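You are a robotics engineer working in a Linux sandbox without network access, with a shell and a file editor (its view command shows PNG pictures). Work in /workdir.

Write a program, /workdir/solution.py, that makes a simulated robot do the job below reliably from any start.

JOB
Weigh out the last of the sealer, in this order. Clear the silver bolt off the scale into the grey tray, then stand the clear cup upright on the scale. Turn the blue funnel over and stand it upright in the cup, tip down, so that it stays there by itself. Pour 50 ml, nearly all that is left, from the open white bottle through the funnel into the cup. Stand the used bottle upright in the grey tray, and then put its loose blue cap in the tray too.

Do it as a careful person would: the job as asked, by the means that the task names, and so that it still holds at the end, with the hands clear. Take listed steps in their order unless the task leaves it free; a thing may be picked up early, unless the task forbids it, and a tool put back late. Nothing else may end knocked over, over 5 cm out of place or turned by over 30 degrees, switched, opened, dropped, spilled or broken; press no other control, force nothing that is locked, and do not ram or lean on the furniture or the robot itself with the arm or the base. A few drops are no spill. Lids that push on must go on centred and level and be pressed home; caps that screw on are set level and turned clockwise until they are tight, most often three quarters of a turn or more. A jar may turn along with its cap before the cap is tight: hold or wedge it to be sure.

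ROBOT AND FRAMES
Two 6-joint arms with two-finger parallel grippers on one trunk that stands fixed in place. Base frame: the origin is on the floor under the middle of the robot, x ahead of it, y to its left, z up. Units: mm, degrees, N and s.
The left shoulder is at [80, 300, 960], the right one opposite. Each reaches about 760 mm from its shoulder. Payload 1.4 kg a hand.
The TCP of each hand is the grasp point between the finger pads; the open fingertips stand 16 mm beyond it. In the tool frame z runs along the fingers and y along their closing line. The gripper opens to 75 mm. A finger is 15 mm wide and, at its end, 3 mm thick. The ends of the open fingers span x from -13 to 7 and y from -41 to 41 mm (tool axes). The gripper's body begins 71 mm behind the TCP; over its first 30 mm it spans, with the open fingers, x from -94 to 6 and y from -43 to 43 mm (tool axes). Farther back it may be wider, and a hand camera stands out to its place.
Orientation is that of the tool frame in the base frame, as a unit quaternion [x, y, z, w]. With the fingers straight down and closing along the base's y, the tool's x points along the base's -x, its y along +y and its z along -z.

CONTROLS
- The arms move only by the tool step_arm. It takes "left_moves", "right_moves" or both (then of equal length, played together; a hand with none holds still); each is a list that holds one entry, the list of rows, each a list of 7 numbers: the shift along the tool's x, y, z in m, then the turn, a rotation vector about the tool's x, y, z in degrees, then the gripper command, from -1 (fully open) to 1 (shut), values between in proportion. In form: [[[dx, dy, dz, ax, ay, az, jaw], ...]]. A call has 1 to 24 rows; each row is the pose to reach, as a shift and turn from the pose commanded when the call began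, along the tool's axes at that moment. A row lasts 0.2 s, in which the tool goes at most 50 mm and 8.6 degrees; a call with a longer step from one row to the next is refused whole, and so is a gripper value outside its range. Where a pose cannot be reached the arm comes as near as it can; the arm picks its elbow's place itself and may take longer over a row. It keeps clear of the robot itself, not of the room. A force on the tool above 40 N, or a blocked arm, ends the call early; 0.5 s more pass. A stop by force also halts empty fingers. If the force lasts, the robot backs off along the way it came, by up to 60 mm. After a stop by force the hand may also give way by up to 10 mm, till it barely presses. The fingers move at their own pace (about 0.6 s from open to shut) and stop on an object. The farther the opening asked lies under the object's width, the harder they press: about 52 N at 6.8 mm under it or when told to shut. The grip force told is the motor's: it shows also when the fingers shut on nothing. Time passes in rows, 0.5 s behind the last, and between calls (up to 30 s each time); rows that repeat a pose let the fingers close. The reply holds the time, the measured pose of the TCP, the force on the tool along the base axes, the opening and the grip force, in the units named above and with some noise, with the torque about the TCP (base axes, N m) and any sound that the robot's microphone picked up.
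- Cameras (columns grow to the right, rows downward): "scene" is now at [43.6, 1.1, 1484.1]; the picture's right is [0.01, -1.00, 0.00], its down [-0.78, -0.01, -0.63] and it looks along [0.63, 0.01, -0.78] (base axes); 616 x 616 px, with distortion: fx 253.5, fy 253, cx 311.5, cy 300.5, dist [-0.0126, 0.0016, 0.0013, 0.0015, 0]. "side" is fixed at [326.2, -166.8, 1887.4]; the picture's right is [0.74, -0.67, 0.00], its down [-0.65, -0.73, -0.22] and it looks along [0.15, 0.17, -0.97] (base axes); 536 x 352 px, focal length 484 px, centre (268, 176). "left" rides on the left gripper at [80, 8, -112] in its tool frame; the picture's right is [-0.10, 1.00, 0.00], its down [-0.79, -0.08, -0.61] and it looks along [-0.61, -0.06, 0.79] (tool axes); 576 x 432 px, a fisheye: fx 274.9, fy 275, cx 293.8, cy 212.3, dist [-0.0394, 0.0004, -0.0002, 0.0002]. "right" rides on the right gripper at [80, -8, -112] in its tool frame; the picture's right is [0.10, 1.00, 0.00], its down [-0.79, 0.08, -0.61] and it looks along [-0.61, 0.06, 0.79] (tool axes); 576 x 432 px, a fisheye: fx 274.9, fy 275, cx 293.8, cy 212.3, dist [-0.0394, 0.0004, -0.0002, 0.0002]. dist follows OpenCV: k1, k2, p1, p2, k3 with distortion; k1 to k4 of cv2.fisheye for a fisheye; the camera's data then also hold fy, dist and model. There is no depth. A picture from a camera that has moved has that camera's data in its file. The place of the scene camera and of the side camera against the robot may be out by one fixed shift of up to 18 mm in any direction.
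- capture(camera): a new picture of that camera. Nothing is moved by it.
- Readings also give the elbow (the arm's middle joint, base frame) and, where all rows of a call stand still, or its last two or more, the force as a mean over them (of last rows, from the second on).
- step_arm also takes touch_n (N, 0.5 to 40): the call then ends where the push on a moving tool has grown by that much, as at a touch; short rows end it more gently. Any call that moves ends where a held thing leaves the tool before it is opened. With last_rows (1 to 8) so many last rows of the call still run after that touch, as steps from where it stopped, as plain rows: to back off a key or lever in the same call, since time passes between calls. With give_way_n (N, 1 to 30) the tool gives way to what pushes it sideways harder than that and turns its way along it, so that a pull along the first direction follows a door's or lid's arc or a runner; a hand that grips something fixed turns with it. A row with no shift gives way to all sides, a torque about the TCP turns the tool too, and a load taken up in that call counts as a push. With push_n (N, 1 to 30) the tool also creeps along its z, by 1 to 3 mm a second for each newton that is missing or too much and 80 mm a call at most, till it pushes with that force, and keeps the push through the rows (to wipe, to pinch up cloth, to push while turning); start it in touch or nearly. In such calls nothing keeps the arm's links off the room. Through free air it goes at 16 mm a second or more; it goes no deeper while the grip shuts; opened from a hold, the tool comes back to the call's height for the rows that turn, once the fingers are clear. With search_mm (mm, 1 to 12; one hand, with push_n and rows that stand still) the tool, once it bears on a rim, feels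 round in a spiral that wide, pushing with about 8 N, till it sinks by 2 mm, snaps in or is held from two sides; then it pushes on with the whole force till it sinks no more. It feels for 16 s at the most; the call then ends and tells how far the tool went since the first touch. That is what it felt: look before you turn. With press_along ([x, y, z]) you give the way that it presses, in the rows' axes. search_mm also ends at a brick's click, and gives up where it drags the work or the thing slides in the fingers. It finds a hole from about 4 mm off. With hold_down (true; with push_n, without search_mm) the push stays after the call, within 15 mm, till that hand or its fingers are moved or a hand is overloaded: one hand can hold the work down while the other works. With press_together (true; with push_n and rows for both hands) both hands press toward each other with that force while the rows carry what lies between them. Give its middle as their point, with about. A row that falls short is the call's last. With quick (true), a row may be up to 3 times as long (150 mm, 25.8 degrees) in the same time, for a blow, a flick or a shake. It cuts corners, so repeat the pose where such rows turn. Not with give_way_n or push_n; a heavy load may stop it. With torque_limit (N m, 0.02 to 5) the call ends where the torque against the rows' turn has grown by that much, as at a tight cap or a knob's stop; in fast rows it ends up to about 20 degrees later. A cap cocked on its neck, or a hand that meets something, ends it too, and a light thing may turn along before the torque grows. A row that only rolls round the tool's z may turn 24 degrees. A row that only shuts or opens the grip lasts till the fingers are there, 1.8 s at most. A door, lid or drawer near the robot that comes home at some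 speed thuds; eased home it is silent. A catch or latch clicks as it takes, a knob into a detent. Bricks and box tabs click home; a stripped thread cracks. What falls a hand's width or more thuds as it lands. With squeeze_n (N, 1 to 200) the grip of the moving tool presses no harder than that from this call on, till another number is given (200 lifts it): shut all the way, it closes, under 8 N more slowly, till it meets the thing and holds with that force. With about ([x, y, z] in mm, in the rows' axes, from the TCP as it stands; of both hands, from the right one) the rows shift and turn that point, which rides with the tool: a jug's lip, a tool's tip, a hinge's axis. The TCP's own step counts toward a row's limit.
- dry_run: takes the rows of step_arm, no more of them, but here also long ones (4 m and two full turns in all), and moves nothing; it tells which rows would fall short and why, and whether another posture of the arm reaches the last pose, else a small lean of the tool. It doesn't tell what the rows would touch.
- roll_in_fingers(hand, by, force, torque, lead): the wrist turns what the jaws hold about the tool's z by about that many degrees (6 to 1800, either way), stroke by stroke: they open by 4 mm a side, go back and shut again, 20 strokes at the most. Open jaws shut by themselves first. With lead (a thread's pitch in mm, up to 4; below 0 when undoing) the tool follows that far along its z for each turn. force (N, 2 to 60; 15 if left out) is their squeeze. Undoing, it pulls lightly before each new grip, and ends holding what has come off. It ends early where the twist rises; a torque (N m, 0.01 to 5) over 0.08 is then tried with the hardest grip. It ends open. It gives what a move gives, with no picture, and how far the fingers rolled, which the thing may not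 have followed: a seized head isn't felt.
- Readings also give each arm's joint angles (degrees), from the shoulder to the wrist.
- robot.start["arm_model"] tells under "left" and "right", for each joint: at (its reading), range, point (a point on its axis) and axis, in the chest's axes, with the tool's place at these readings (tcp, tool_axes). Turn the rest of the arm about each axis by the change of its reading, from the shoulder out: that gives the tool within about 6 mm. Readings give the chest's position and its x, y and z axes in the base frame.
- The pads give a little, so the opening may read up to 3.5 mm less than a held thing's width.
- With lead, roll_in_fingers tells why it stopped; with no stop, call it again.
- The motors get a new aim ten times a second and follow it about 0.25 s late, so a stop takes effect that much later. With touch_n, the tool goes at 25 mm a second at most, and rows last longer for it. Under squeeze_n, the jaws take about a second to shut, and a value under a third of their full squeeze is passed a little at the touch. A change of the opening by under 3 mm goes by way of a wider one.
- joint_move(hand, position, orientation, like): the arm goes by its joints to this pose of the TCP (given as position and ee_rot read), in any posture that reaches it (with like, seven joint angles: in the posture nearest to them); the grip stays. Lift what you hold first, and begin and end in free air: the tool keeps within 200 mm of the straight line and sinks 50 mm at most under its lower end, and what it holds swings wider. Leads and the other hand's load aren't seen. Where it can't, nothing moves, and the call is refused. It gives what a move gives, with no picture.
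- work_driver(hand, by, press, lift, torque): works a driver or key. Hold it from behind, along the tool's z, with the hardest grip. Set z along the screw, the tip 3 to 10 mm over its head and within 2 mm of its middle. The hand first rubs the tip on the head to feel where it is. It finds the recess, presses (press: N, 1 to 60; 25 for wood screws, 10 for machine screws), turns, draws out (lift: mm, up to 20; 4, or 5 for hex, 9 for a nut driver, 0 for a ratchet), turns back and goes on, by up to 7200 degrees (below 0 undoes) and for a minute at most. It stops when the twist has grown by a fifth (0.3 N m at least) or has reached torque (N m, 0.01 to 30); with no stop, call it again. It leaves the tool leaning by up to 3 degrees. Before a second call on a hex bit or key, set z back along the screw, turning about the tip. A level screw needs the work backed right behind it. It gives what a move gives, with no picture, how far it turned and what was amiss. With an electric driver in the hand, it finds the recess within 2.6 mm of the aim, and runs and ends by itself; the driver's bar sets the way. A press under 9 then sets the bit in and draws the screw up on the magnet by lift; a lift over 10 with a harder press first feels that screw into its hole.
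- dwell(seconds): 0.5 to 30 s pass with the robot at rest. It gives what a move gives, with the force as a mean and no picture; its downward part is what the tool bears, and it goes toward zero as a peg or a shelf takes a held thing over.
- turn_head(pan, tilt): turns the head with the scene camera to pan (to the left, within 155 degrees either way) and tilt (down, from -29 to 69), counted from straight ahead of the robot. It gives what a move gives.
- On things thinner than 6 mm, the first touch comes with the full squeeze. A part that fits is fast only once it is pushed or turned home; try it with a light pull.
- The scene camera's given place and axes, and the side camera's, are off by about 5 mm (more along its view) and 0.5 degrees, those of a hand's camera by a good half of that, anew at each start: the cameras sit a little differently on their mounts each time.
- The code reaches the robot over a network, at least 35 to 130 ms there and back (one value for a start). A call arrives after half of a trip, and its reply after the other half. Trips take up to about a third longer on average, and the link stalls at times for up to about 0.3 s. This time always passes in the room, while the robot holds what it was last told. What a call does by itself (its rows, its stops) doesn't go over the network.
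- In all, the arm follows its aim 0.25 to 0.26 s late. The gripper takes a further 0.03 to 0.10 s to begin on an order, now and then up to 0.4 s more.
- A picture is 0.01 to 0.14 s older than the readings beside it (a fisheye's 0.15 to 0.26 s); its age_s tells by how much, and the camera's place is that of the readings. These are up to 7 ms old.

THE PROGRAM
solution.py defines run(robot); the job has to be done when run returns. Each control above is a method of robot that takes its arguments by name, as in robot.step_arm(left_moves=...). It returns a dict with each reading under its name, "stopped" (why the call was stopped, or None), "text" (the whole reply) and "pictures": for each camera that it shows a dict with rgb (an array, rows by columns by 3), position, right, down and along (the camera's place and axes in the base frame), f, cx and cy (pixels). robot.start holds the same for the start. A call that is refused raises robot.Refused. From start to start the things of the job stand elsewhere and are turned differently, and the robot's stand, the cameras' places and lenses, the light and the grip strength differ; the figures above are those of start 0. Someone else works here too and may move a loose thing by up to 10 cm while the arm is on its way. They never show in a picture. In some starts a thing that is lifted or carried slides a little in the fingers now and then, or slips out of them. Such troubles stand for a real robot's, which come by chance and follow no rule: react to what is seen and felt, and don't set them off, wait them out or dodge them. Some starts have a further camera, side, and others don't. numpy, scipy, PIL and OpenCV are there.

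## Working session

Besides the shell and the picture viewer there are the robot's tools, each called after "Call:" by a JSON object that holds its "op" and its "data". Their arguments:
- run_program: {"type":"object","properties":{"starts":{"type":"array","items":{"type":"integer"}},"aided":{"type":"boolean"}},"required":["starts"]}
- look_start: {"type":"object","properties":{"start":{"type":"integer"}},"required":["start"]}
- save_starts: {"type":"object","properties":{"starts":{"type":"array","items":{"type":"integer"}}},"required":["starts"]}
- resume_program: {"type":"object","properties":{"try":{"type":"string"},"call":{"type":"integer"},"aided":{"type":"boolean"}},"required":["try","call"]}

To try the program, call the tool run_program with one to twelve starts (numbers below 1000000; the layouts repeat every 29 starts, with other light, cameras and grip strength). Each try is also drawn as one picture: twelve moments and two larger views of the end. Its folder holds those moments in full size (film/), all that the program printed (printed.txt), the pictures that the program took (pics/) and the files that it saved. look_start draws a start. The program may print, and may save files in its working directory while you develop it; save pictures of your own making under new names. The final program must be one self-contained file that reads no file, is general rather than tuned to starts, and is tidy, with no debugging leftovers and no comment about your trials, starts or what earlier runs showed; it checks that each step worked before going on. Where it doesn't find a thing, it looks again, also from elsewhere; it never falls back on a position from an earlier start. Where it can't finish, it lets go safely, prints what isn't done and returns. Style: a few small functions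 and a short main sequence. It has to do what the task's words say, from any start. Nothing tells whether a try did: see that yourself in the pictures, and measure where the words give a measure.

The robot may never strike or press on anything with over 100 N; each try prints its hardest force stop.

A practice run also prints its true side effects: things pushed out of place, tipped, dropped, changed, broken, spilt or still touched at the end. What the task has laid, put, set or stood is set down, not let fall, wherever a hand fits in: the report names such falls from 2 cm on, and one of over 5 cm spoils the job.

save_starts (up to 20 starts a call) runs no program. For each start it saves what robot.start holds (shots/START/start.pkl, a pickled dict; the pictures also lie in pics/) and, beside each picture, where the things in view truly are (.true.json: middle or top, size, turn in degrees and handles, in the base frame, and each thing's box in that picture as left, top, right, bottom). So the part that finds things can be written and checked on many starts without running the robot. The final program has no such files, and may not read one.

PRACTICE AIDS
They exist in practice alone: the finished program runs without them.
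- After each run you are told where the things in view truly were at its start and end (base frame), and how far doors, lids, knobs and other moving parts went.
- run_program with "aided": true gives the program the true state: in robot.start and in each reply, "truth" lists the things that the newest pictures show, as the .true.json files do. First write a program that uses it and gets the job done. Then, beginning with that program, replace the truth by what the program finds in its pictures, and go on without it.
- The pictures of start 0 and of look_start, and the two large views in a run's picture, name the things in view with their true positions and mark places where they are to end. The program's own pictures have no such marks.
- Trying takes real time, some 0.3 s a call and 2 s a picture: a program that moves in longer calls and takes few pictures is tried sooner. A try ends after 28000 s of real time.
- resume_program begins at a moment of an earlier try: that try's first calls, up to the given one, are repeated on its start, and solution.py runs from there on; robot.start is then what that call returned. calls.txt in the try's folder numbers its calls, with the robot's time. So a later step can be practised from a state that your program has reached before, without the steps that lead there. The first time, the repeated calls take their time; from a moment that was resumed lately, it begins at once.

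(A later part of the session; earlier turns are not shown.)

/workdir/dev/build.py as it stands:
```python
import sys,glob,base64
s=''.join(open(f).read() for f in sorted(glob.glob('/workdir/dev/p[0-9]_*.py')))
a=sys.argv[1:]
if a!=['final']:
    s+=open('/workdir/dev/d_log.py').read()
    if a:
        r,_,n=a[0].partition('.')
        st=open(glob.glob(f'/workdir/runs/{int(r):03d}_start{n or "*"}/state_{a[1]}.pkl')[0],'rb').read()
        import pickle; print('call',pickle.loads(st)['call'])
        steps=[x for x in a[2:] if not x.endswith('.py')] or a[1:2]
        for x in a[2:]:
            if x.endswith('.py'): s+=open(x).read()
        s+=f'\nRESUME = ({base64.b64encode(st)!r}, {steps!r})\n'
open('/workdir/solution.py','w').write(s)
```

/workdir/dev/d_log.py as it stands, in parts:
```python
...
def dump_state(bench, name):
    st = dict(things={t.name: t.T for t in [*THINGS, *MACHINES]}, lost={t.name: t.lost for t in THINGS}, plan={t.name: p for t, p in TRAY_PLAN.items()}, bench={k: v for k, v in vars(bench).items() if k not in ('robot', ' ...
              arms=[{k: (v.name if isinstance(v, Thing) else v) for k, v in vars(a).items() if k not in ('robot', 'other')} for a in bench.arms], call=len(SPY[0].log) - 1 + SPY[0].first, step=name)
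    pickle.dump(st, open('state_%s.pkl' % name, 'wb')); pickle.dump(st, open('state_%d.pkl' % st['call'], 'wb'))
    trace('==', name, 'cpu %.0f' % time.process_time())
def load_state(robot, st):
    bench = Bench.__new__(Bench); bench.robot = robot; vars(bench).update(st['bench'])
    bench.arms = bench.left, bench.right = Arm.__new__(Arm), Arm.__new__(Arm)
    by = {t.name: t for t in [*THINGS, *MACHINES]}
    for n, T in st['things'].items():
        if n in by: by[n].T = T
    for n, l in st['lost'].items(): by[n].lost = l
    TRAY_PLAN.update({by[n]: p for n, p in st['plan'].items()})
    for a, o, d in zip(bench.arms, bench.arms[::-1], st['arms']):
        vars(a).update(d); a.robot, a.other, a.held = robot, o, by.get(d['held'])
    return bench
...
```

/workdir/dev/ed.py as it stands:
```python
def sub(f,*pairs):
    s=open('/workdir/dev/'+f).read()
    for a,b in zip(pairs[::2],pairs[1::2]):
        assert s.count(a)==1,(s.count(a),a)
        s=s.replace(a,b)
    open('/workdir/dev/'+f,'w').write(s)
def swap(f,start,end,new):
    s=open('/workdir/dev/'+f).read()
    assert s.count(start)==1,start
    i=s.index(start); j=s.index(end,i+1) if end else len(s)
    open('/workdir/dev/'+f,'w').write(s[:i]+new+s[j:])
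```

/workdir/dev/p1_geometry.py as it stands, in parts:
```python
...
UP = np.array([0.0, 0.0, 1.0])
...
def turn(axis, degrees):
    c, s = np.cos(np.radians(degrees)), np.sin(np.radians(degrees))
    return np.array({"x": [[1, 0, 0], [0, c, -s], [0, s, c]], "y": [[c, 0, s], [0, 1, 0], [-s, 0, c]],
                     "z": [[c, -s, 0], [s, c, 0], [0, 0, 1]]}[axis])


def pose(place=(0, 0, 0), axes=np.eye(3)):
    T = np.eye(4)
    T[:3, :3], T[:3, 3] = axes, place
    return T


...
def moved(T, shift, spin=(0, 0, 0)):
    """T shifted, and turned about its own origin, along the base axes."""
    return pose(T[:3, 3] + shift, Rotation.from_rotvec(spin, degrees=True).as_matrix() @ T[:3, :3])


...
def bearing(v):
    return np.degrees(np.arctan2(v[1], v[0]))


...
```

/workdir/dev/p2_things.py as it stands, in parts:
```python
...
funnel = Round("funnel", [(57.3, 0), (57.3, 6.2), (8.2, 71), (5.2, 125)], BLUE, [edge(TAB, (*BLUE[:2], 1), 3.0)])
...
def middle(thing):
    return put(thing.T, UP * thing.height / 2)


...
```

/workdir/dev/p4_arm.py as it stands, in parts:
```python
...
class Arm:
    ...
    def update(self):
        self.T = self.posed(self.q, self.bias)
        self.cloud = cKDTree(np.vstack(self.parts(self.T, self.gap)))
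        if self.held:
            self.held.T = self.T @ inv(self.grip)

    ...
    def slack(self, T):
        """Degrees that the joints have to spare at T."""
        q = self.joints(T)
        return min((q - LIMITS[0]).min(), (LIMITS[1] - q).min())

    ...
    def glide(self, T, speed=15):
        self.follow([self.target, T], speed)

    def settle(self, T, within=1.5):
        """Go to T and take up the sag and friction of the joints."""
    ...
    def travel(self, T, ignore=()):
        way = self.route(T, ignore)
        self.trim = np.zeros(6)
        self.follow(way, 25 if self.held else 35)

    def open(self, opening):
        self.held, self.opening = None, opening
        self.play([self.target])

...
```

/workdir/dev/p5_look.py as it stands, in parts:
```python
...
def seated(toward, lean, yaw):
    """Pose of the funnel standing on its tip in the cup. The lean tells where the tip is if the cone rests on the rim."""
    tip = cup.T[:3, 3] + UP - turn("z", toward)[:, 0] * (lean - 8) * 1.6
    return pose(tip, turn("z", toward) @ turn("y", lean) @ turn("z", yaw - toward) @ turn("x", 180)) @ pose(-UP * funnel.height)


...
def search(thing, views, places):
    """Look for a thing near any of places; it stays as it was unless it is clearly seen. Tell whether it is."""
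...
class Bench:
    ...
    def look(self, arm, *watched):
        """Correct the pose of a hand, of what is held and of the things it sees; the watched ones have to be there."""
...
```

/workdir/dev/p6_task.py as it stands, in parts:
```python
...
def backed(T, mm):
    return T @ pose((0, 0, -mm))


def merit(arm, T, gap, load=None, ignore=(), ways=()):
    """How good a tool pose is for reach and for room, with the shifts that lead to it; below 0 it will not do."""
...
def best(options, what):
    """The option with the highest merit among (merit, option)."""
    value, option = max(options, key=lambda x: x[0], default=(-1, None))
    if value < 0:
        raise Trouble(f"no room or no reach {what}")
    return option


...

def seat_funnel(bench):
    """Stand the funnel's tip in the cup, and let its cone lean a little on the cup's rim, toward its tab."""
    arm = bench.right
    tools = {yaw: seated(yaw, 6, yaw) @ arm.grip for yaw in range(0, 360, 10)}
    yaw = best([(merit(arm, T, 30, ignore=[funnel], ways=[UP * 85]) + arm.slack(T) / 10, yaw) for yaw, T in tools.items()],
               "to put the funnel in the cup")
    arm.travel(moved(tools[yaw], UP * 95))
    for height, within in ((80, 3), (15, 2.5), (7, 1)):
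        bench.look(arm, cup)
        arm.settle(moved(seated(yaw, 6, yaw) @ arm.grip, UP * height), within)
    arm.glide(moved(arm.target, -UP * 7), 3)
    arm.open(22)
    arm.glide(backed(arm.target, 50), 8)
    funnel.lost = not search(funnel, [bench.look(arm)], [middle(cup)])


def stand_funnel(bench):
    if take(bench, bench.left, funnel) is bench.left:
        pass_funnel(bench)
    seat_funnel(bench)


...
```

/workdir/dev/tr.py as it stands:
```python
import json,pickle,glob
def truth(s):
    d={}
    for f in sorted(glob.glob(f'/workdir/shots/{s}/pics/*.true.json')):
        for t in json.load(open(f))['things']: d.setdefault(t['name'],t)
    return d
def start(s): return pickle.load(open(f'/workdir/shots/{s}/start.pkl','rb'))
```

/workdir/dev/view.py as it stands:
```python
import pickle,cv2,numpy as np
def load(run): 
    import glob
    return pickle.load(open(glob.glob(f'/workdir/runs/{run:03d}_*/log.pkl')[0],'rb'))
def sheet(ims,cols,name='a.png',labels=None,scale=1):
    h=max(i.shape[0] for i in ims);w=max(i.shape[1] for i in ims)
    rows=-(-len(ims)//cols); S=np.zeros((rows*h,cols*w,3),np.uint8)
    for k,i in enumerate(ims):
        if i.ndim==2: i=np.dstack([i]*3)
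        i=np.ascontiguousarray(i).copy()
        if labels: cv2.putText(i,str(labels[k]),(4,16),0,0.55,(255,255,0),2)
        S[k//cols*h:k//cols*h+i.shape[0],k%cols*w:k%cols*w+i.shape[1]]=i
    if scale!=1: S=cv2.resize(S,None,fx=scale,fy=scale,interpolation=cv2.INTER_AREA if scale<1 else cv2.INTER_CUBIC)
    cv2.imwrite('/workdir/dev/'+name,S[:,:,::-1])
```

```bash
cd /workdir/dev; export OMP_NUM_THREADS=1; python3 - <<'EOF'
from ed import *
swap('p6_task.py','def seat_funnel','def stand_funnel','''def over_cup(arm, yaw, height):
    """Tool pose with the funnel's tip this high over its seat. Higher up it leans toward the hand, to spare the arm's reach."""
    seat = seated(yaw, 6, yaw)
    tip_pose, across = seat @ pose(UP * funnel.height), turn("z", bearing((seat @ arm.grip)[:3, 2]))[:, 1]
    return moved(tip_pose, UP * height, -across * max(height - 15, 0) / 6) @ pose(-UP * funnel.height) @ arm.grip


def seat_funnel(bench):
    """Stand the funnel's tip in the cup, and let its cone lean a little on the cup's rim, toward its tab."""
    arm = bench.right
    yaw = best([(min(merit(arm, over_cup(arm, yaw, height), 30, ignore=[funnel]) for height in (0, 45, 95)), yaw)
                for yaw in range(0, 360, 5)], "to put the funnel in the cup")
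    arm.travel(over_cup(arm, yaw, 95))
    for height, within in ((80, 3), (15, 2.5), (7, 1)):
        bench.look(arm, cup)
        arm.settle(over_cup(arm, yaw, height), within)
    arm.glide(moved(arm.target, -UP * 7), 3)
    arm.open(22)
    arm.glide(backed(arm.target, 50), 8)
    funnel.lost = not search(funnel, [bench.look(arm)], [middle(cup)])


''')
sub('p6_task.py',"for height in (0, 45, 95)), yaw)\n                for","for height in (0, 45, 95))\n                 + arm.slack(over_cup(arm, yaw, 0)) / 10, yaw) for")
EOF
(timeout 570 python3 mock.py "18,17,0,2" > /tmp/a.txt 2>&1 &); timeout 570 python3 mock.py "7,11,12,4"; sleep 5; cat /tmp/a.txt
```

```text
7 l:bolt p60 w13 r22 s48 -> r22 s54; r:bolt p42 w13 r24 s27 -> r10 s62[ 0. 13.]; l:cup p55 w61 r52 s42 -> r51 s47; l:funnel p40 w12 r60 s63 r:funnel p11 w7 r22 s48 -> r19 s47; -> r22 s41; r:bottle p26 w64 r31 s49 pour 60 70 R1.0/307/67 L1.0/408/38 poured 51 -> r19 s61[-52.  26.]; r:cap p58 w32 r22 s74 -> r12 s28[52. 13.]; 118 715 13s
11 r:bolt p60 w13 r21 s30 -> r13 s50[-0. 26.]; l:cup p50 w61 r52 s44 -> r51 s36; l:funnel p40 w12 r60 s66 r:funnel p11 w7 r23 s48 -> r21 s47; -> r23 s62; r:bottle p26 w64 r31 s28 pour 70 60 R0.8/328/71 L1.0/407/37 poured 51 -> r19 s61[-52.  26.]; r:cap p66 w32 r21 s66 -> r11 s38[52. 26.]; 102 621 16s
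12 r:bolt p48 w13 r23 s26 -> r18 s41[13. 13.]; l:cup p45 w61 r51 s45 -> r51 s36; l:funnel p40 w12 r60 s72 r:funnel p11 w7 r23 s48 -> r20 s48; -> r34 s43; r:bottle p26 w64 r31 s31 pour 70 70 R1.0/311/66 L1.0/407/38 poured 51 -> r24 s66[-39.  13.]; r:cap p66 w32 r21 s60 -> r8 s31[ 52. -39.]; 102 626 12s
4 r:bolt p42 w13 r24 s24 -> r16 s53[-0. 13.]; l:cup p55 w61 r52 s31 -> r51 s65; l:funnel p40 w12 r60 s50 r:funnel p11 w7 r22 s48 -> r19 s47; -> r35 s62; r:bottle p26 w64 r31 s17 pour 70 60 R0.4/334/68 L1.0/369/42 poured 51 -> r19 s37[ 52. -26.]; r:cap p58 w32 r22 s63 -> r17 s38[-52.   0.]; 102 635 21s
18 l:bolt p54 w13 r14 s27 -> r22 s45; r:bolt p42 w56 r24 s21 -> r12 s32[-26. -26.]; l:cup p50 w61 r52 s48 -> r51 s35; l:funnel p40 w12 r60 s73 r:funnel p11 w7 r23 s48 -> r22 s47; -> r34 s28; r:bottle p26 w64 r31 s21 pour 130 90 R0.2/341/49 L1.0/369/42 poured 51 -> r25 s67[-39.  26.]; r:cap p58 w32 r22 s64 -> r16 s59[52. 13.]; 118 717 13s
17 r:bolt p42 w13 r14 s24 -> r16 s27[13. 13.]; l:cup p40 w61 r38 s44 -> r37 s34; l:funnel p40 w12 r60 s70 r:funnel p11 w7 r23 s48 -> r22 s47; -> r34 s50; r:bottle p26 w64 r31 s25 pour 60 70 R1.0/300/70 L1.0/407/37 poured 51 -> r19 s65[ 52. -26.]; r:cap p50 w32 r22 s59 -> r12 s29[-52. -13.]; 102 623 10s
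0 r:bolt p48 w13 r23 s32 -> r6 s30[ 26. -26.]; l:cup p45 w61 r51 s45 -> r51 s36; l:funnel p40 w12 r60 s73 r:funnel p11 w7 r23 s48 -> r20 s48; -> r34 s43; r:bottle p26 w64 r31 s26 pour 70 70 R1.0/311/66 L1.0/407/38 poured 51 -> r23 s68[39. 26.]; r:cap p50 w32 r22 s66 -> r13 s41[-52.  -0.]; 102 626 13s
2 r:bolt p42 w13 r14 s15 -> r12 s48[-13.  -0.]; l:cup p45 w61 r51 s45 -> r51 s36; l:funnel p40 w12 r60 s73 r:funnel p11 w7 r23 s48 -> r20 s48; -> r34 s43; r:bottle p26 w64 r31 s20 pour 70 70 R1.0/309/65 L1.0/407/37 poured 51 -> r20 s67[-52.  26.]; r:cap p58 w32 r22 s74 -> r16 s26[ 39. -26.]; 102 634 10s
```

```bash
cd /workdir/dev; python3 - <<'EOF'
from ed import *
sub('d_log.py',"if k not in ('robot', 'left', 'right', 'arms')}","if k not in ('robot', 'left', 'right', 'arms', 'begun')}","vars(bench).update(st['bench'])","vars(bench).update(st['bench'], begun=[])")
EOF
python3 build.py
```

```text
(no output)
```

Call:
{"op": "run_program", "data": {"starts": [0,1,2,4,7,9,18,26], "aided": true}}

```text
start 0: the program ran to its end; ended at 440 s after 328 calls; force stops 0; side effects: none; picture: runs/011_start0/film.png
truly, at the start (base frame, mm): bolt middle [585.0, 22.0, 827.0], turned -134.0 degrees; scrap tray middle [646.0, -270.0, 822.0], turned -101.0 degrees; mixing cup middle [460.0, 180.0, 835.0], turned -90.0 degrees; kitchen scale pan top [638.0, 50.0, 818.0], turned -90.0 degrees; funnel middle [600.0, 240.0, 862.0], turned -90.0 degrees; laminate sealer bottle middle [459.0, -245.0, 884.0], turned -52.0 degrees; lid middle [460.0, -30.0, 808.0], turned -90.0 degrees; kitchen scale tare button middle [534.0, -5.0, 819.0], slid to -0.0 (shut 0.0, open 2.0); kitchen scale middle [620.0, 50.0, 809.0], turned -90.0 degrees; thick router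 burr middle [700.0, 465.0, 833.0], turned -90.0 degrees; burr stand middle [700.0, 480.0, 815.0], turned -90.0 degrees; slim router burr middle [700.0, 495.0, 833.0], turned -90.0 degrees; medium router burr middle [700.0, 525.0, 833.0], turned -90.0 degrees
truly, at the end (base frame, mm): bolt middle [637.0, -270.0, 813.0], turned -165.0 degrees; scrap tray middle [643.0, -270.0, 822.0], turned -101.0 degrees; mixing cup middle [621.0, 40.0, 853.0], turned -101.0 degrees; kitchen scale pan top [638.0, 50.0, 818.0], turned -90.0 degrees; funnel middle [609.0, 46.0, 883.0], turned 150.0 degrees; laminate sealer bottle middle [631.0, -219.0, 888.0], turned -53.0 degrees; lid middle [619.0, -318.0, 812.0], turned -156.0 degrees
truly, parts that move: kitchen scale tare button slides from 0 (shut) to 2 (open) mm: -0 at the start, -0 to -0 on the way, -0 at the end; toggle clamp lever turns from 0 (shut) to 62 (open) degrees: -0 at the start, -0 to -0 on the way, -0 at the end; toggle clamp arm turns from -1 (shut) to 100 (open) degrees: 0 at the start, 0 to 0 on the way, 0 at the end
[261] poured 50
[328] end cpu 85

start 1: the program ran to its end; ended at 494 s after 367 calls; force stops 0; side effects: none; picture: runs/011_start1/film.png
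truly, at the start (base frame, mm): bolt middle [523.0, 47.0, 827.0], turned -81.0 degrees; scrap tray middle [589.0, -175.0, 822.0], turned -94.0 degrees; mixing cup middle [410.0, 180.0, 835.0], turned -90.0 degrees; kitchen scale pan top [588.0, 50.0, 818.0], turned -90.0 degrees; funnel middle [550.0, 240.0, 862.0], turned -90.0 degrees; laminate sealer bottle middle [367.0, -230.0, 884.0], turned -23.0 degrees; lid middle [410.0, -30.0, 808.0], turned -90.0 degrees; toggle clamp lever middle [729.0, -297.0, 917.0], turned to -0.0 degrees (shut 0.0, open 62.0); kitchen scale tare button middle [484.0, -5.0, 819.0], slid to -0.0 (shut 0.0, open 2.0); kitchen scale middle [570.0, 50.0, 809.0], turned -90.0 degrees; burr stand middle [650.0, 480.0, 815.0], turned -90.0 degrees; slim router burr middle [650.0, 495.0, 833.0], turned -90.0 degrees; medium router burr middle [650.0, 525.0, 833.0], turned -90.0 degrees; toggle clamp arm middle [868.0, -297.0, 916.0], turned to 0.0 degrees (shut -1.0, open 100.0); carbon offcut middle [815.0, -479.0, 911.0], turned -90.0 degrees; black router burr middle [790.0, -19.0, 850.0], turned 0.0 degrees
truly, at the end (base frame, mm): bolt middle [574.0, -204.0, 813.0], turned -107.0 degrees; scrap tray middle [586.0, -178.0, 822.0], turned -94.0 degrees; mixing cup middle [585.0, 37.0, 853.0], turned -97.0 degrees; kitchen scale pan top [588.0, 50.0, 818.0], turned -90.0 degrees; funnel middle [579.0, 48.0, 882.0], turned 118.0 degrees; laminate sealer bottle middle [612.0, -126.0, 888.0], turned 9.0 degrees; lid middle [605.0, -216.0, 812.0], turned -142.0 degrees; thick router burr middle [650.0, 465.0, 833.0], turned -90.0 degrees; toggle clamp lever middle [729.0, -297.0, 917.0], turned to -0.0 degrees (shut 0.0, open 62.0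); slim router burr middle [650.0, 495.0, 833.0], turned -90.0 degrees; burr stand middle [650.0, 480.0, 815.0], turned -90.0 degrees; kitchen scale tare button middle [484.0, -5.0, 819.0], slid to -0.0 (shut 0.0, open 2.0); medium router burr middle [650.0, 525.0, 833.0], turned -90.0 degrees
truly, parts that move: toggle clamp lever turns from 0 (shut) to 62 (open) degrees: -0 at the start, -0 to -0 on the way, -0 at the end; kitchen scale tare button slides from 0 (shut) to 2 (open) mm: -0 at the start, -0 to -0 on the way, -0 at the end; toggle clamp arm turns from -1 (shut) to 100 (open) degrees: 0 at the start, 0 to 0 on the way, 0 at the end
[306] poured 53
[367] end cpu 104

start 2: the program ran to its end; ended at 467 s after 352 calls; force stops 0; side effects: none; picture: runs/011_start2/film.png
truly, at the start (base frame, mm): bolt middle [606.0, 85.0, 827.0], turned 62.0 degrees; scrap tray middle [662.0, -266.0, 822.0], turned -71.0 degrees; mixing cup middle [460.0, 180.0, 835.0], turned -90.0 degrees; kitchen scale pan top [638.0, 50.0, 818.0], turned -90.0 degrees; funnel middle [600.0, 240.0, 862.0], turned -90.0 degrees; laminate sealer bottle middle [418.0, -211.0, 884.0], turned -84.0 degrees; lid middle [460.0, -30.0, 808.0], turned -90.0 degrees; kitchen scale tare button middle [534.0, -5.0, 819.0], slid to -0.0 (shut 0.0, open 2.0); kitchen scale middle [620.0, 50.0, 809.0], turned -90.0 degrees; thick router burr middle [700.0, 465.0, 833.0], turned -90.0 degrees; burr stand middle [700.0, 480.0, 815.0], turned -90.0 degrees; slim router burr middle [700.0, 495.0, 833.0], turned -90.0 degrees; toggle clamp lever middle [779.0, -297.0, 917.0], turned to -0.0 degrees (shut 0.0, open 62.0); medium router burr middle [700.0, 525.0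, 833.0], turned -90.0 degrees
truly, at the end (base frame, mm): bolt middle [661.0, -254.0, 813.0], turned 2.0 degrees; scrap tray middle [661.0, -266.0, 822.0], turned -71.0 degrees; mixing cup middle [646.0, 75.0, 853.0], turned -65.0 degrees; kitchen scale pan top [638.0, 50.0, 818.0], turned -90.0 degrees; funnel middle [637.0, 81.0, 882.0], turned 141.0 degrees; laminate sealer bottle middle [671.0, -209.0, 888.0], turned -90.0 degrees; lid middle [663.0, -306.0, 812.0], turned -108.0 degrees
truly, parts that move: kitchen scale tare button slides from 0 (shut) to 2 (open) mm: -0 at the start, -0 to -0 on the way, -0 at the end; toggle clamp lever turns from 0 (shut) to 62 (open) degrees: -0 at the start, -0 to -0 on the way, -0 at the end; toggle clamp arm turns from -1 (shut) to 100 (open) degrees: 0 at the start, 0 to 0 on the way, 0 at the end
[294] poured 51
[352] end cpu 86

start 4: the program ran to its end; ended at 203 s after 128 calls; force stops 0; side effects: none; picture: runs/011_start4/film.png
truly, at the start (base frame, mm): bolt middle [609.0, 46.0, 827.0], turned -117.0 degrees; scrap tray middle [507.0, -240.0, 822.0], turned -60.0 degrees; mixing cup middle [360.0, 230.0, 835.0], turned -90.0 degrees; kitchen scale pan top [538.0, 100.0, 818.0], turned -90.0 degrees; funnel middle [500.0, 290.0, 862.0], turned -90.0 degrees; laminate sealer bottle middle [321.0, -101.0, 884.0], turned 59.0 degrees; lid middle [360.0, 20.0, 808.0], turned -90.0 degrees; kitchen scale middle [520.0, 100.0, 809.0], turned -90.0 degrees; kitchen scale tare button middle [434.0, 45.0, 819.0], slid to -0.0 (shut 0.0, open 2.0); toggle clamp lever middle [679.0, -247.0, 917.0], turned to -0.0 degrees (shut 0.0, open 62.0); thick router burr middle [600.0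, 515.0, 833.0], turned -90.0 degrees; burr stand middle [600.0, 530.0, 815.0], turned -90.0 degrees; slim router burr middle [600.0, 545.0, 833.0], turned -90.0 degrees; medium router burr middle [600.0, 575.0, 833.0], turned -90.0 degrees; spindle tool middle [740.0, 191.0, 867.0], turned 0.0 degrees; carbon offcut middle [765.0, -429.0, 911.0], turned -90.0 degrees
truly, at the end (base frame, mm): bolt middle [609.0, 46.0, 827.0], turned -117.0 degrees; scrap tray middle [507.0, -240.0, 822.0], turned -60.0 degrees; mixing cup middle [360.0, 230.0, 835.0], turned -90.0 degrees; kitchen scale pan top [538.0, 100.0, 818.0], turned -90.0 degrees; funnel middle [500.0, 290.0, 862.0], turned -90.0 degrees; laminate sealer bottle middle [321.0, -101.0, 884.0], turned 59.0 degrees; lid middle [360.0, 20.0, 808.0], turned -90.0 degrees; toggle clamp lever middle [679.0, -247.0, 917.0], turned to -0.0 degrees (shut 0.0, open 62.0); kitchen scale middle [520.0, 100.0, 809.0], turned -90.0 degrees; kitchen scale tare button middle [434.0, 45.0, 819.0], slid to -0.0 (shut 0.0, open 2.0); thick router burr middle [600.0, 515.0, 833.0], turned -90.0 degrees; slim router burr middle [600.0, 545.0, 833.0], turned -90.0 degrees; burr stand middle [600.0, 530.0, 815.0], turned -90.0 degrees; medium router burr middle [600.0, 575.0, 833.0], turned -90.0 degrees
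truly, parts that move: kitchen scale tare button slides from 0 (shut) to 2 (open) mm: -0 at the start, -0 to -0 on the way, -0 at the end; toggle clamp lever turns from 0 (shut) to 62 (open) degrees: -0 at the start, -0 to -0 on the way, -0 at the end; toggle clamp arm turns from -1 (shut) to 100 (open) degrees: 0 at the start, 0 to 0 on the way, 0 at the end
[25] Trouble: the bolt is out of sight
[48] REFUSED step_arm row 13 steps farther than a row can; nothing moved
[48] Trouble: row 13 steps farther than a row can; nothing moved
[69] Trouble: the bolt is out of sight
[92] REFUSED step_arm row 13 steps farther than a row can; nothing moved
[92] Trouble: row 13 steps farther than a row can; nothing moved
[112] Trouble: the bolt is out of sight
[126] Not done: clear the bolt into the tray
[126] Not done: stand the cup on the scale
[126] Not done: stand the funnel in the cup
[126] Not done: pour 50 ml
[126] Not done: stand the bottle in the tray
[126] Not done: put the cap in the tray
[126] end cpu 72

start 7: the program ran to its end; ended at 292 s after 189 calls; force stops 0; side effects: none; picture: runs/011_start7/film.png
truly, at the start (base frame, mm): bolt middle [576.0, 133.0, 827.0], turned -15.0 degrees; scrap tray middle [643.0, -197.0, 822.0], turned 90.0 degrees; mixing cup middle [410.0, 230.0, 835.0], turned -90.0 degrees; kitchen scale pan top [588.0, 100.0, 818.0], turned -90.0 degrees; funnel middle [550.0, 290.0, 862.0], turned -90.0 degrees; laminate sealer bottle middle [502.0, -66.0, 884.0], turned -98.0 degrees; lid middle [410.0, 20.0, 808.0], turned -90.0 degrees; kitchen scale tare button middle [484.0, 45.0, 819.0], slid to -0.0 (shut 0.0, open 2.0); toggle clamp lever middle [729.0, -247.0, 917.0], turned to -0.0 degrees (shut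 0.0, open 62.0); kitchen scale middle [570.0, 100.0, 809.0], turned -90.0 degrees; thick router burr middle [650.0, 515.0, 833.0], turned -90.0 degrees; burr stand middle [650.0, 530.0, 815.0], turned -90.0 degrees; slim router burr middle [650.0, 545.0, 833.0], turned -90.0 degrees; medium router burr middle [650.0, 575.0, 833.0], turned -90.0 degrees; carbon offcut middle [815.0, -429.0, 911.0], turned -90.0 degrees
truly, at the end (base frame, mm): bolt middle [540.0, 62.0, 827.0], turned -28.0 degrees; scrap tray middle [643.0, -197.0, 822.0], turned 90.0 degrees; mixing cup middle [410.0, 230.0, 835.0], turned -90.0 degrees; kitchen scale pan top [588.0, 100.0, 818.0], turned -90.0 degrees; funnel middle [550.0, 290.0, 862.0], turned -90.0 degrees; laminate sealer bottle middle [502.0, -66.0, 884.0], turned -98.0 degrees; lid middle [410.0, 20.0, 808.0], turned -90.0 degrees; kitchen scale tare button middle [484.0, 45.0, 819.0], slid to -0.0 (shut 0.0, open 2.0); kitchen scale middle [570.0, 100.0, 809.0], turned -90.0 degrees; toggle clamp lever middle [729.0, -247.0, 917.0], turned to -0.0 degrees (shut 0.0, open 62.0); thick router burr middle [650.0, 515.0, 833.0], turned -90.0 degrees
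truly, parts that move: kitchen scale tare button slides from 0 (shut) to 2 (open) mm: -0 at the start, -0 to -0 on the way, -0 at the end; toggle clamp lever turns from 0 (shut) to 62 (open) degrees: -0 at the start, -0 to -0 on the way, -0 at the end
[51] Trouble: the bolt is out of sight
[76] Trouble: the bolt is out of sight
[113] Trouble: the bolt is out of sight
[151] Trouble: the bolt is out of sight
[175] Trouble: the bolt is out of sight
[189] Not done: clear the bolt into the tray
[189] Not done: stand the cup on the scale
[189] Not done: stand the funnel in the cup
[189] Not done: pour 50 ml
[189] Not done: stand the bottle in the tray
[189] Not done: put the cap in the tray
[189] end cpu 84

start 9: the program ran to its end; ended at 761 s after 605 calls; force stops 0; side effects: none; picture: runs/011_start9/film.png
truly, at the start (base frame, mm): bolt middle [633.0, 158.0, 827.0], turned -157.0 degrees; scrap tray middle [611.0, -277.0, 822.0], turned 94.0 degrees; mixing cup middle [410.0, 230.0, 835.0], turned -90.0 degrees; kitchen scale pan top [588.0, 100.0, 818.0], turned -90.0 degrees; funnel middle [550.0, 290.0, 862.0], turned -90.0 degrees; laminate sealer bottle middle [460.0, -193.0, 884.0], turned 6.0 degrees; lid middle [410.0, 20.0, 808.0], turned -90.0 degrees; kitchen scale tare button middle [484.0, 45.0, 819.0], slid to -0.0 (shut 0.0, open 2.0); kitchen scale middle [570.0, 100.0, 809.0], turned -90.0 degrees; toggle clamp lever middle [729.0, -247.0, 917.0], turned to -0.0 degrees (shut 0.0, open 62.0); thick router burr middle [650.0, 515.0, 833.0], turned -90.0 degrees; burr stand middle [650.0, 530.0, 815.0], turned -90.0 degrees; slim router burr middle [650.0, 545.0, 833.0], turned -90.0 degrees; medium router burr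 middle [650.0, 575.0, 833.0], turned -90.0 degrees
truly, at the end (base frame, mm): bolt middle [584.0, -307.0, 813.0], turned 77.0 degrees; scrap tray middle [606.0, -277.0, 822.0], turned 93.0 degrees; mixing cup middle [571.0, 89.0, 853.0], turned -101.0 degrees; kitchen scale pan top [588.0, 100.0, 818.0], turned -90.0 degrees; funnel middle [556.0, 96.0, 884.0], turned 143.0 degrees; laminate sealer bottle middle [627.0, -318.0, 888.0], turned -5.0 degrees; lid middle [567.0, -244.0, 812.0], turned -109.0 degrees; kitchen scale tare button middle [484.0, 45.0, 819.0], slid to -0.0 (shut 0.0, open 2.0); kitchen scale middle [570.0, 100.0, 809.0], turned -90.0 degrees; toggle clamp lever middle [729.0, -247.0, 917.0], turned to -0.0 degrees (shut 0.0, open 62.0); thick router burr middle [650.0, 515.0, 833.0], turned -90.0 degrees
truly, parts that move: kitchen scale tare button slides from 0 (shut) to 2 (open) mm: -0 at the start, -0 to -0 on the way, -0 at the end; toggle clamp lever turns from 0 (shut) to 62 (open) degrees: -0 at the start, -0 to -0 on the way, -0 at the end; toggle clamp arm turns from -1 (shut) to 100 (open) degrees: 0 at the start, 0 to 0 on the way, 0 at the end
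[26] Trouble: the bolt is out of sight
[50] Trouble: the bolt is out of sight
[70] REFUSED step_arm row 5 steps farther than a row can; nothing moved
[70] Trouble: row 5 steps farther than a row can; nothing moved
[98] STOP stopped in row 5 (left hand): the held thing left the tool; the commanded pose is now the measured one
[98] Trouble: the left arm stopped: stopped in row 5 (left hand): the held thing left the tool; the commanded pose is now the measured one
[484] poured 50
[544] Trouble: the cap is out of sight
[576] Trouble: not found: cap
[604] end cpu 156

start 18: the program ran to its end; ended at 499 s after 405 calls; force stops 0; side effects: none; picture: runs/011_start18/film.png
truly, at the start (base frame, mm): bolt middle [632.0, 130.0, 827.0], turned -42.0 degrees; scrap tray middle [619.0, -220.0, 822.0], turned 157.0 degrees; mixing cup middle [460.0, 230.0, 835.0], turned -90.0 degrees; kitchen scale pan top [638.0, 100.0, 818.0], turned -90.0 degrees; funnel middle [600.0, 290.0, 862.0], turned -90.0 degrees; laminate sealer bottle middle [430.0, -198.0, 884.0], turned -73.0 degrees; lid middle [460.0, 20.0, 808.0], turned -90.0 degrees; kitchen scale tare button middle [534.0, 45.0, 819.0], slid to -0.0 (shut 0.0, open 2.0); kitchen scale middle [620.0, 100.0, 809.0], turned -90.0 degrees; thick router burr middle [700.0, 515.0, 833.0], turned -90.0 degrees; burr stand middle [700.0, 530.0, 815.0], turned -90.0 degrees; toggle clamp lever middle [779.0, -247.0, 917.0], turned to -0.0 degrees (shut 0.0, open 62.0); slim router burr middle [700.0, 545.0, 833.0], turned -90.0 degrees; medium router burr middle [700.0, 575.0, 833.0], turned -90.0 degrees
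truly, at the end (base frame, mm): bolt middle [655.0, -202.0, 813.0], turned -35.0 degrees; scrap tray middle [617.0, -222.0, 822.0], turned 157.0 degrees; mixing cup middle [619.0, 94.0, 853.0], turned -101.0 degrees; kitchen scale pan top [638.0, 100.0, 818.0], turned -90.0 degrees; funnel middle [614.0, 109.0, 884.0], turned 142.0 degrees; laminate sealer bottle middle [643.0, -269.0, 888.0], turned -70.0 degrees; lid middle [565.0, -214.0, 812.0], turned -145.0 degrees; kitchen scale tare button middle [534.0, 45.0, 819.0], slid to -0.0 (shut 0.0, open 2.0)
truly, parts that move: kitchen scale tare button slides from 0 (shut) to 2 (open) mm: -0 at the start, -0 to -0 on the way, -0 at the end; toggle clamp lever turns from 0 (shut) to 62 (open) degrees: -0 at the start, -0 to -0 on the way, -0 at the end; toggle clamp arm turns from -1 (shut) to 100 (open) degrees: 0 at the start, 0 to 0 on the way, 0 at the end
[346] poured 52
[405] end cpu 94

start 26: the program ran to its end; ended at 180 s after 115 calls; force stops 0; side effects: none; picture: runs/011_start26/film.png
truly, at the start (base frame, mm): bolt middle [632.0, 49.0, 827.0], turned -172.0 degrees; scrap tray middle [616.0, -326.0, 822.0], turned -174.0 degrees; mixing cup middle [410.0, 180.0, 835.0], turned -90.0 degrees; kitchen scale pan top [588.0, 50.0, 818.0], turned -90.0 degrees; funnel middle [550.0, 240.0, 862.0], turned -90.0 degrees; laminate sealer bottle middle [439.0, -201.0, 884.0], turned 124.0 degrees; lid middle [410.0, -30.0, 808.0], turned -90.0 degrees; thick router burr middle [650.0, 465.0, 833.0], turned -90.0 degrees; kitchen scale middle [570.0, 50.0, 809.0], turned -90.0 degrees; kitchen scale tare button middle [484.0, -5.0, 819.0], slid to -0.0 (shut 0.0,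 open 2.0); burr stand middle [650.0, 480.0, 815.0], turned -90.0 degrees; toggle clamp lever middle [729.0, -297.0, 917.0], turned to -0.0 degrees (shut 0.0, open 62.0); medium router burr middle [650.0, 525.0, 833.0], turned -90.0 degrees; spindle tool middle [790.0, 141.0, 867.0], turned 0.0 degrees
truly, at the end (base frame, mm): bolt middle [629.0, -6.0, 827.0], turned -126.0 degrees; scrap tray middle [616.0, -326.0, 822.0], turned -174.0 degrees; mixing cup middle [410.0, 180.0, 835.0], turned -90.0 degrees; kitchen scale pan top [588.0, 50.0, 818.0], turned -90.0 degrees; funnel middle [550.0, 240.0, 862.0], turned -90.0 degrees; laminate sealer bottle middle [439.0, -201.0, 884.0], turned 124.0 degrees; lid middle [410.0, -30.0, 808.0], turned -90.0 degrees; toggle clamp lever middle [729.0, -297.0, 917.0], turned to -0.0 degrees (shut 0.0, open 62.0); thick router burr middle [650.0, 465.0, 833.0], turned -90.0 degrees; slim router burr middle [650.0, 495.0, 833.0], turned -90.0 degrees; burr stand middle [650.0, 480.0, 815.0], turned -90.0 degrees; medium router burr middle [650.0, 525.0, 833.0], turned -90.0 degrees; kitchen scale tare button middle [484.0, -5.0, 819.0], slid to -0.0 (shut 0.0, open 2.0); kitchen scale middle [570.0, 50.0, 809.0], turned -90.0 degrees
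truly, parts that move: kitchen scale tare button slides from 0 (shut) to 2 (open) mm: -0 at the start, -0 to -0 on the way, -0 at the end; toggle clamp lever turns from 0 (shut) to 62 (open) degrees: -0 at the start, -0 to -0 on the way, -0 at the end; toggle clamp arm turns from -1 (shut) to 100 (open) degrees: 0 at the start, 0 to 0 on the way, 0 at the end
[25] Trouble: no room or no reach for the right hand to move the bolt
[44] REFUSED step_arm row 9 steps farther than a row can; nothing moved
[44] Trouble: row 9 steps farther than a row can; nothing moved
[60] REFUSED step_arm row 16 steps farther than a row can; nothing moved
[60] Trouble: row 16 steps farther than a row can; nothing moved
[76] Trouble: the bolt is out of sight
[102] REFUSED step_arm row 17 steps farther than a row can; nothing moved
[102] Trouble: row 17 steps farther than a row can; nothing moved
[112] Not done: clear the bolt into the tray
[112] Not done: stand the cup on the scale
[112] Not done: stand the funnel in the cup
[112] Not done: pour 50 ml
[112] Not done: stand the bottle in the tray
[112] Not done: put the cap in the tray
[112] end cpu 55
```

```bash
cd /workdir/runs; for s in 4 7 26 9; do echo "== $s"; grep -E "bolt|Trouble" 011_start$s/trace.txt | grep -v "==" | head -22 | cut -c1-110; done; cd ../dev; python3 - <<'EOF'
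import cv2,glob
from view import sheet
L=[(4,25),(4,69),(7,51),(7,76),(26,76),(9,26)]
fs=[glob.glob(f'/workdir/runs/011_start{s}/pics/{n:03d}_*.png')[0] for s,n in L]
sheet([cv2.imread(f)[:,:,::-1] for f in fs],3,labels=L,scale=.9)
EOF
```

```text
== 4
[8] locate bolt 3 4 0.40 [-12.   -8.   -0.5] 186
[12] locate bolt 1 9 0.70 [-1.  -6.  -0.5] 0
[15] locate bolt 1 9 0.42 [ 0.8 -8.8 -0.5] 183
[18] locate bolt 1 9 0.74 [-0.3 -5.5 -0.5] 0
[21] locate bolt 1 9 0.40 [ -0.2 -14.4  -0.5] 189
[25] locate bolt 1 9 0.04 [-15.2 -15.1  -0.5] 156
[25] Trouble: the bolt is out of sight
[39] locate bolt 3 9 0.38 [-17.  -11.2  -0.5] 174
[42] locate bolt 1 9 0.61 [ 2.   2.8 -0.5] -3
[45] locate bolt 1 9 0.66 [ 4.7  3.9 -0.5] 0
[48] locate bolt 1 9 0.47 [ 1.8 -4.  -0.5] 180
[48] Trouble: row 13 steps farther than a row can; nothing moved
[61] locate bolt 1 9 0.73 [ 1.9  1.4 -0.5] -3
[64] locate bolt 1 9 0.45 [ 2.  -4.9 -0.5] 183
[69] locate bolt 1 9 0.30 [ 5.9 -3.5 -0.5] 174
[69] Trouble: the bolt is out of sight
[83] locate bolt 3 9 0.41 [-14.9  -8.   -0.5] 177
[86] locate bolt 1 9 0.55 [ 0.1 -3.  -0.5] -3
[89] locate bolt 1 9 0.70 [ 2.9  1.1 -0.5] -3
[92] locate bolt 1 9 0.45 [ 0.9 -2.4 -0.5] 180
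[92] Trouble: row 13 steps farther than a row can; nothing moved
[105] locate bolt 1 9 0.76 [ 1.9  1.  -0.5] -3
== 7
[8] locate bolt 3 4 0.90 [-6.2  2.8 -0.5] 9
[12] locate bolt 1 9 0.92 [-0.2  0.8 -0.5] 3
[15] locate bolt 1 9 0.71 [-1.3  1.6 -0.5] 6
[19] locate bolt 1 9 0.55 [-4.3  2.7 -0.5] 6
[25]       true bolt [576. 133. 827.] tilt 4 yaw -10.0
[27]       true bolt [571. 135. 844.] tilt 4 yaw -11.0
[28]       true bolt [537.  68. 878.] tilt 4 yaw -27.0
[31]       true bolt [537.  66. 880.] tilt 4 yaw -28.0
[32]       true bolt [540.  64. 843.] tilt 4 yaw -28.0
[33]       true bolt [540.  62. 839.] tilt 3 yaw -28.0
[34]       true bolt [539.  62. 828.] tilt 3 yaw -28.0
[35]       true bolt [540.  62. 827.] tilt 0 yaw -28.0
[39] locate bolt 1 9 0.95 [ 0.1  0.1 -0.5] 1
[44] locate bolt 1 9 0.86 [-1.  -0.1 -0.5] 1
[47] locate bolt 1 9 0.75 [-2.9 -0.4 -0.5] 1
[51] locate bolt 1 9 0.15 [-84.   57.1 -18.5] -53
[51] Trouble: the bolt is out of sight
[65] locate bolt 3 9 0.76 [-1.7  3.3 -0.5] 4
[68] locate bolt 1 9 0.85 [-0.7 -0.7 -0.5] -2
[71] locate bolt 1 9 0.75 [-3.5 -1.1 -0.5] -2
[76] locate bolt 1 9 0.21 [-57.9  18.3  -0.5] 22
[76] Trouble: the bolt is out of sight
== 26
[8] locate bolt 3 4 0.53 [-26.4  -2.4  -0.5] 178
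[12] locate bolt 1 9 0.58 [-27.4  -6.4  -0.5] 181
[15] locate bolt 1 9 0.37 [-42.5  -8.6  -0.5] 181
[18] locate bolt 1 9 0.52 [-37.9  -8.4  -0.5] 181
[21] locate bolt 1 9 0.40 [-49.1 -10.4  -0.5] 181
[22]       true bolt [629.  -6. 827.] tilt 0 yaw -126.0
[25] locate bolt 1 9 0.57 [  8.8 139.8  -0.5] 150
[25] Trouble: no room or no reach for the right hand to move the bolt
[38] locate bolt 1 9 0.65 [-0.1  3.3 -0.5] 174
[41] locate bolt 1 9 0.66 [-2.1  3.5 -0.5] 168
[44] locate bolt 1 9 0.63 [-2.9  2.3 -0.5] -3
[44] Trouble: row 9 steps farther than a row can; nothing moved
[57] locate bolt 1 9 0.78 [-3.9 -6.  -0.5] 0
[60] locate bolt 1 9 0.49 [-6.2 -8.8 -0.5] 195
[60] Trouble: row 16 steps farther than a row can; nothing moved
[73] locate bolt 1 9 0.70 [-4.1 -6.7 -0.5] 3
[76] locate bolt 1 9 0.10 [-19.2 -21.7  -0.5] 165
[76] Trouble: the bolt is out of sight
[90] locate bolt 3 9 0.59 [-1.   5.9 -0.5] 165
[93] locate bolt 1 9 0.78 [ 2.   0.9 -0.5] 0
[96] locate bolt 1 9 0.52 [ -8.2 -11.   -0.5] 177
[99] locate bolt 1 9 0.79 [-4.  -6.7 -0.5] 0
== 9
[8] locate bolt 3 4 0.53 [-7.9  1.9 -0.5] 10
[12] locate bolt 1 9 0.78 [ 0.1 -2.1 -0.5] -2
[15] locate bolt 1 9 0.66 [ 4.   1.3 -0.5] 1
[18] locate bolt 1 9 0.84 [ 0.7 -0.6 -0.5] -2
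[21] locate bolt 1 9 0.62 [-6.5 -4.  -0.5] -2
[26] locate bolt 1 9 0.27 [-25.6 -12.2  -0.5] 184
[26] Trouble: the bolt is out of sight
[40] locate bolt 3 9 0.54 [-9.2  0.7 -0.5] 13
[43] locate bolt 1 9 0.77 [ 2.8  0.7 -0.5] 1
[46] locate bolt 1 9 0.58 [-4.3 -2.  -0.5] 1
[50] locate bolt 1 9 0.28 [-29.5 -13.4  -0.5] 181
[50] Trouble: the bolt is out of sight
[64] locate bolt 3 9 0.54 [-5.2  3.7 -0.5] 190
[67] locate bolt 1 9 0.78 [ 0.8 -1.3 -0.5] -2
[70] locate bolt 1 9 0.63 [-0.2 -1.  -0.5] 1
[70] Trouble: row 5 steps farther than a row can; nothing moved
[83] locate bolt 1 9 0.87 [-3.4 -1.9 -0.5] 1
[86] locate bolt 1 9 0.71 [-2.4 -1.7 -0.5] 1
[90] locate bolt 1 9 0.50 [-6.5 -2.9 -0.5] -2
[96]       true bolt [632. 160. 827.] tilt 0 yaw -160.0
[98]       true bolt [630. 160. 827.] tilt 0 yaw -161.0
[98] Trouble: the left arm stopped: stopped in row 5 (left hand): the held thing left the tool; the commanded Traceback (most recent call last):
  File "<stdin>", line 4, in <module>
IndexError: list index out of range
```

View /workdir/dev/a.png

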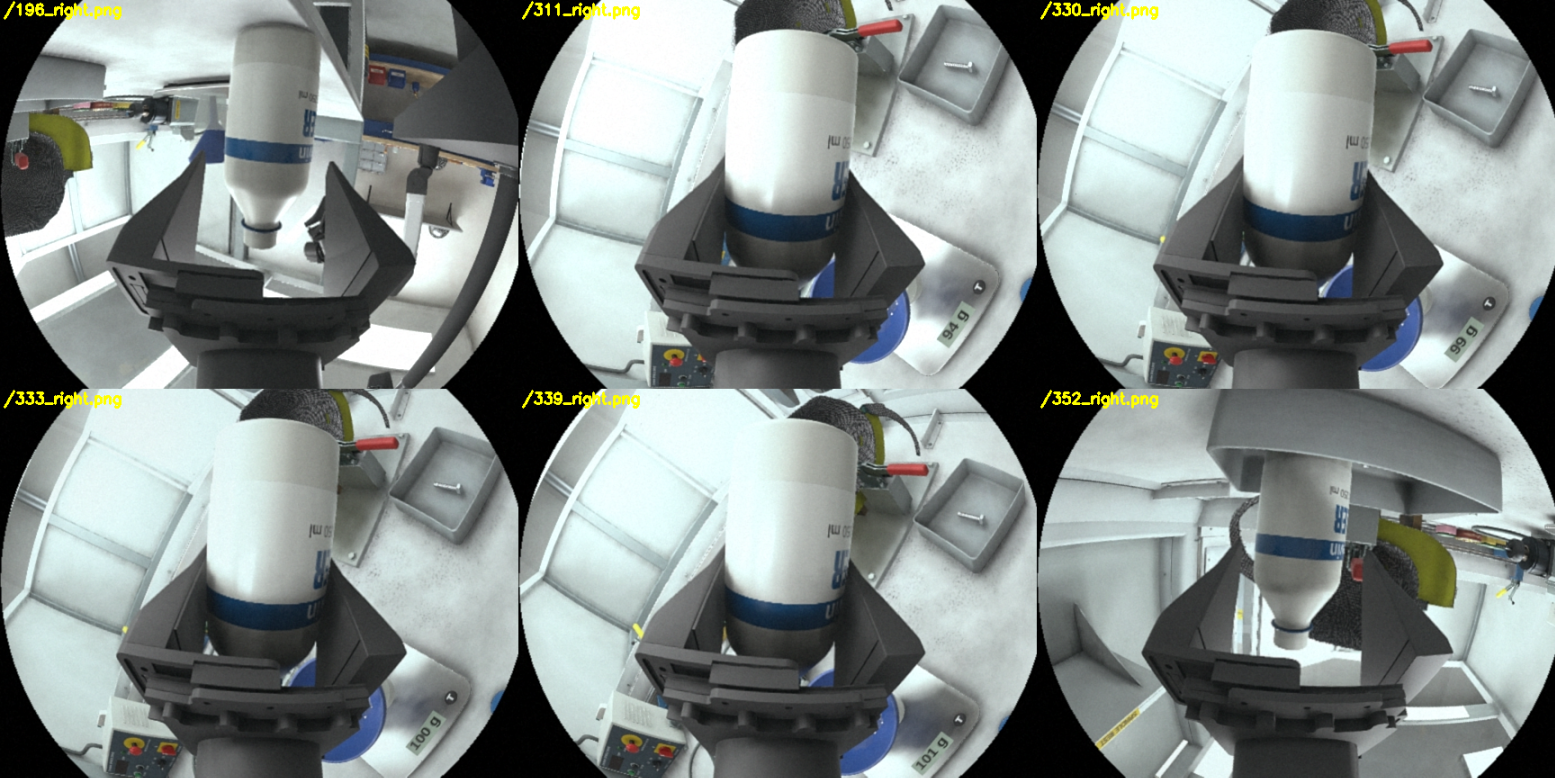

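```bash
cd /workdir/dev; cat > pv.py <<'EOF'
# python3 pv.py 11.4:25 11.7:51 ...  raw pictures from logs
import sys,glob,pickle,cv2
from view import sheet
C={}
def get(a):
    run,n=a.split(':'); r,_,st=run.partition('.')
    d=glob.glob(f'/workdir/runs/{int(r):03d}_start{st or "*"}')[0]
    if n[-1]=='o': return cv2.resize(cv2.imread(f'{d}/ov_{int(n[:-1]):03d}.jpg')[:,:,::-1],None,fx=2/3,fy=2/3,interpolation=cv2.INTER_AREA)
    if run not in C: C[run]=pickle.load(open(d+'/log.pkl','rb')),pickle.load(open(d+'/fits.pkl','rb'))[0]
    L,first=C[run]; return cv2.imdecode(list(L[int(n)-first][2]['pictures'].values())[0]['rgb'],1)
A=sys.argv[1:]; sheet([get(a) for a in A],min(3,len(A)),labels=A,scale=.85 if len(A)>2 else 1.2)
EOF
python3 pv.py 11.4:15 11.4:25 11.7:51 11.26:12 11.26:76 11.9:26
```

```text
(no output)
```

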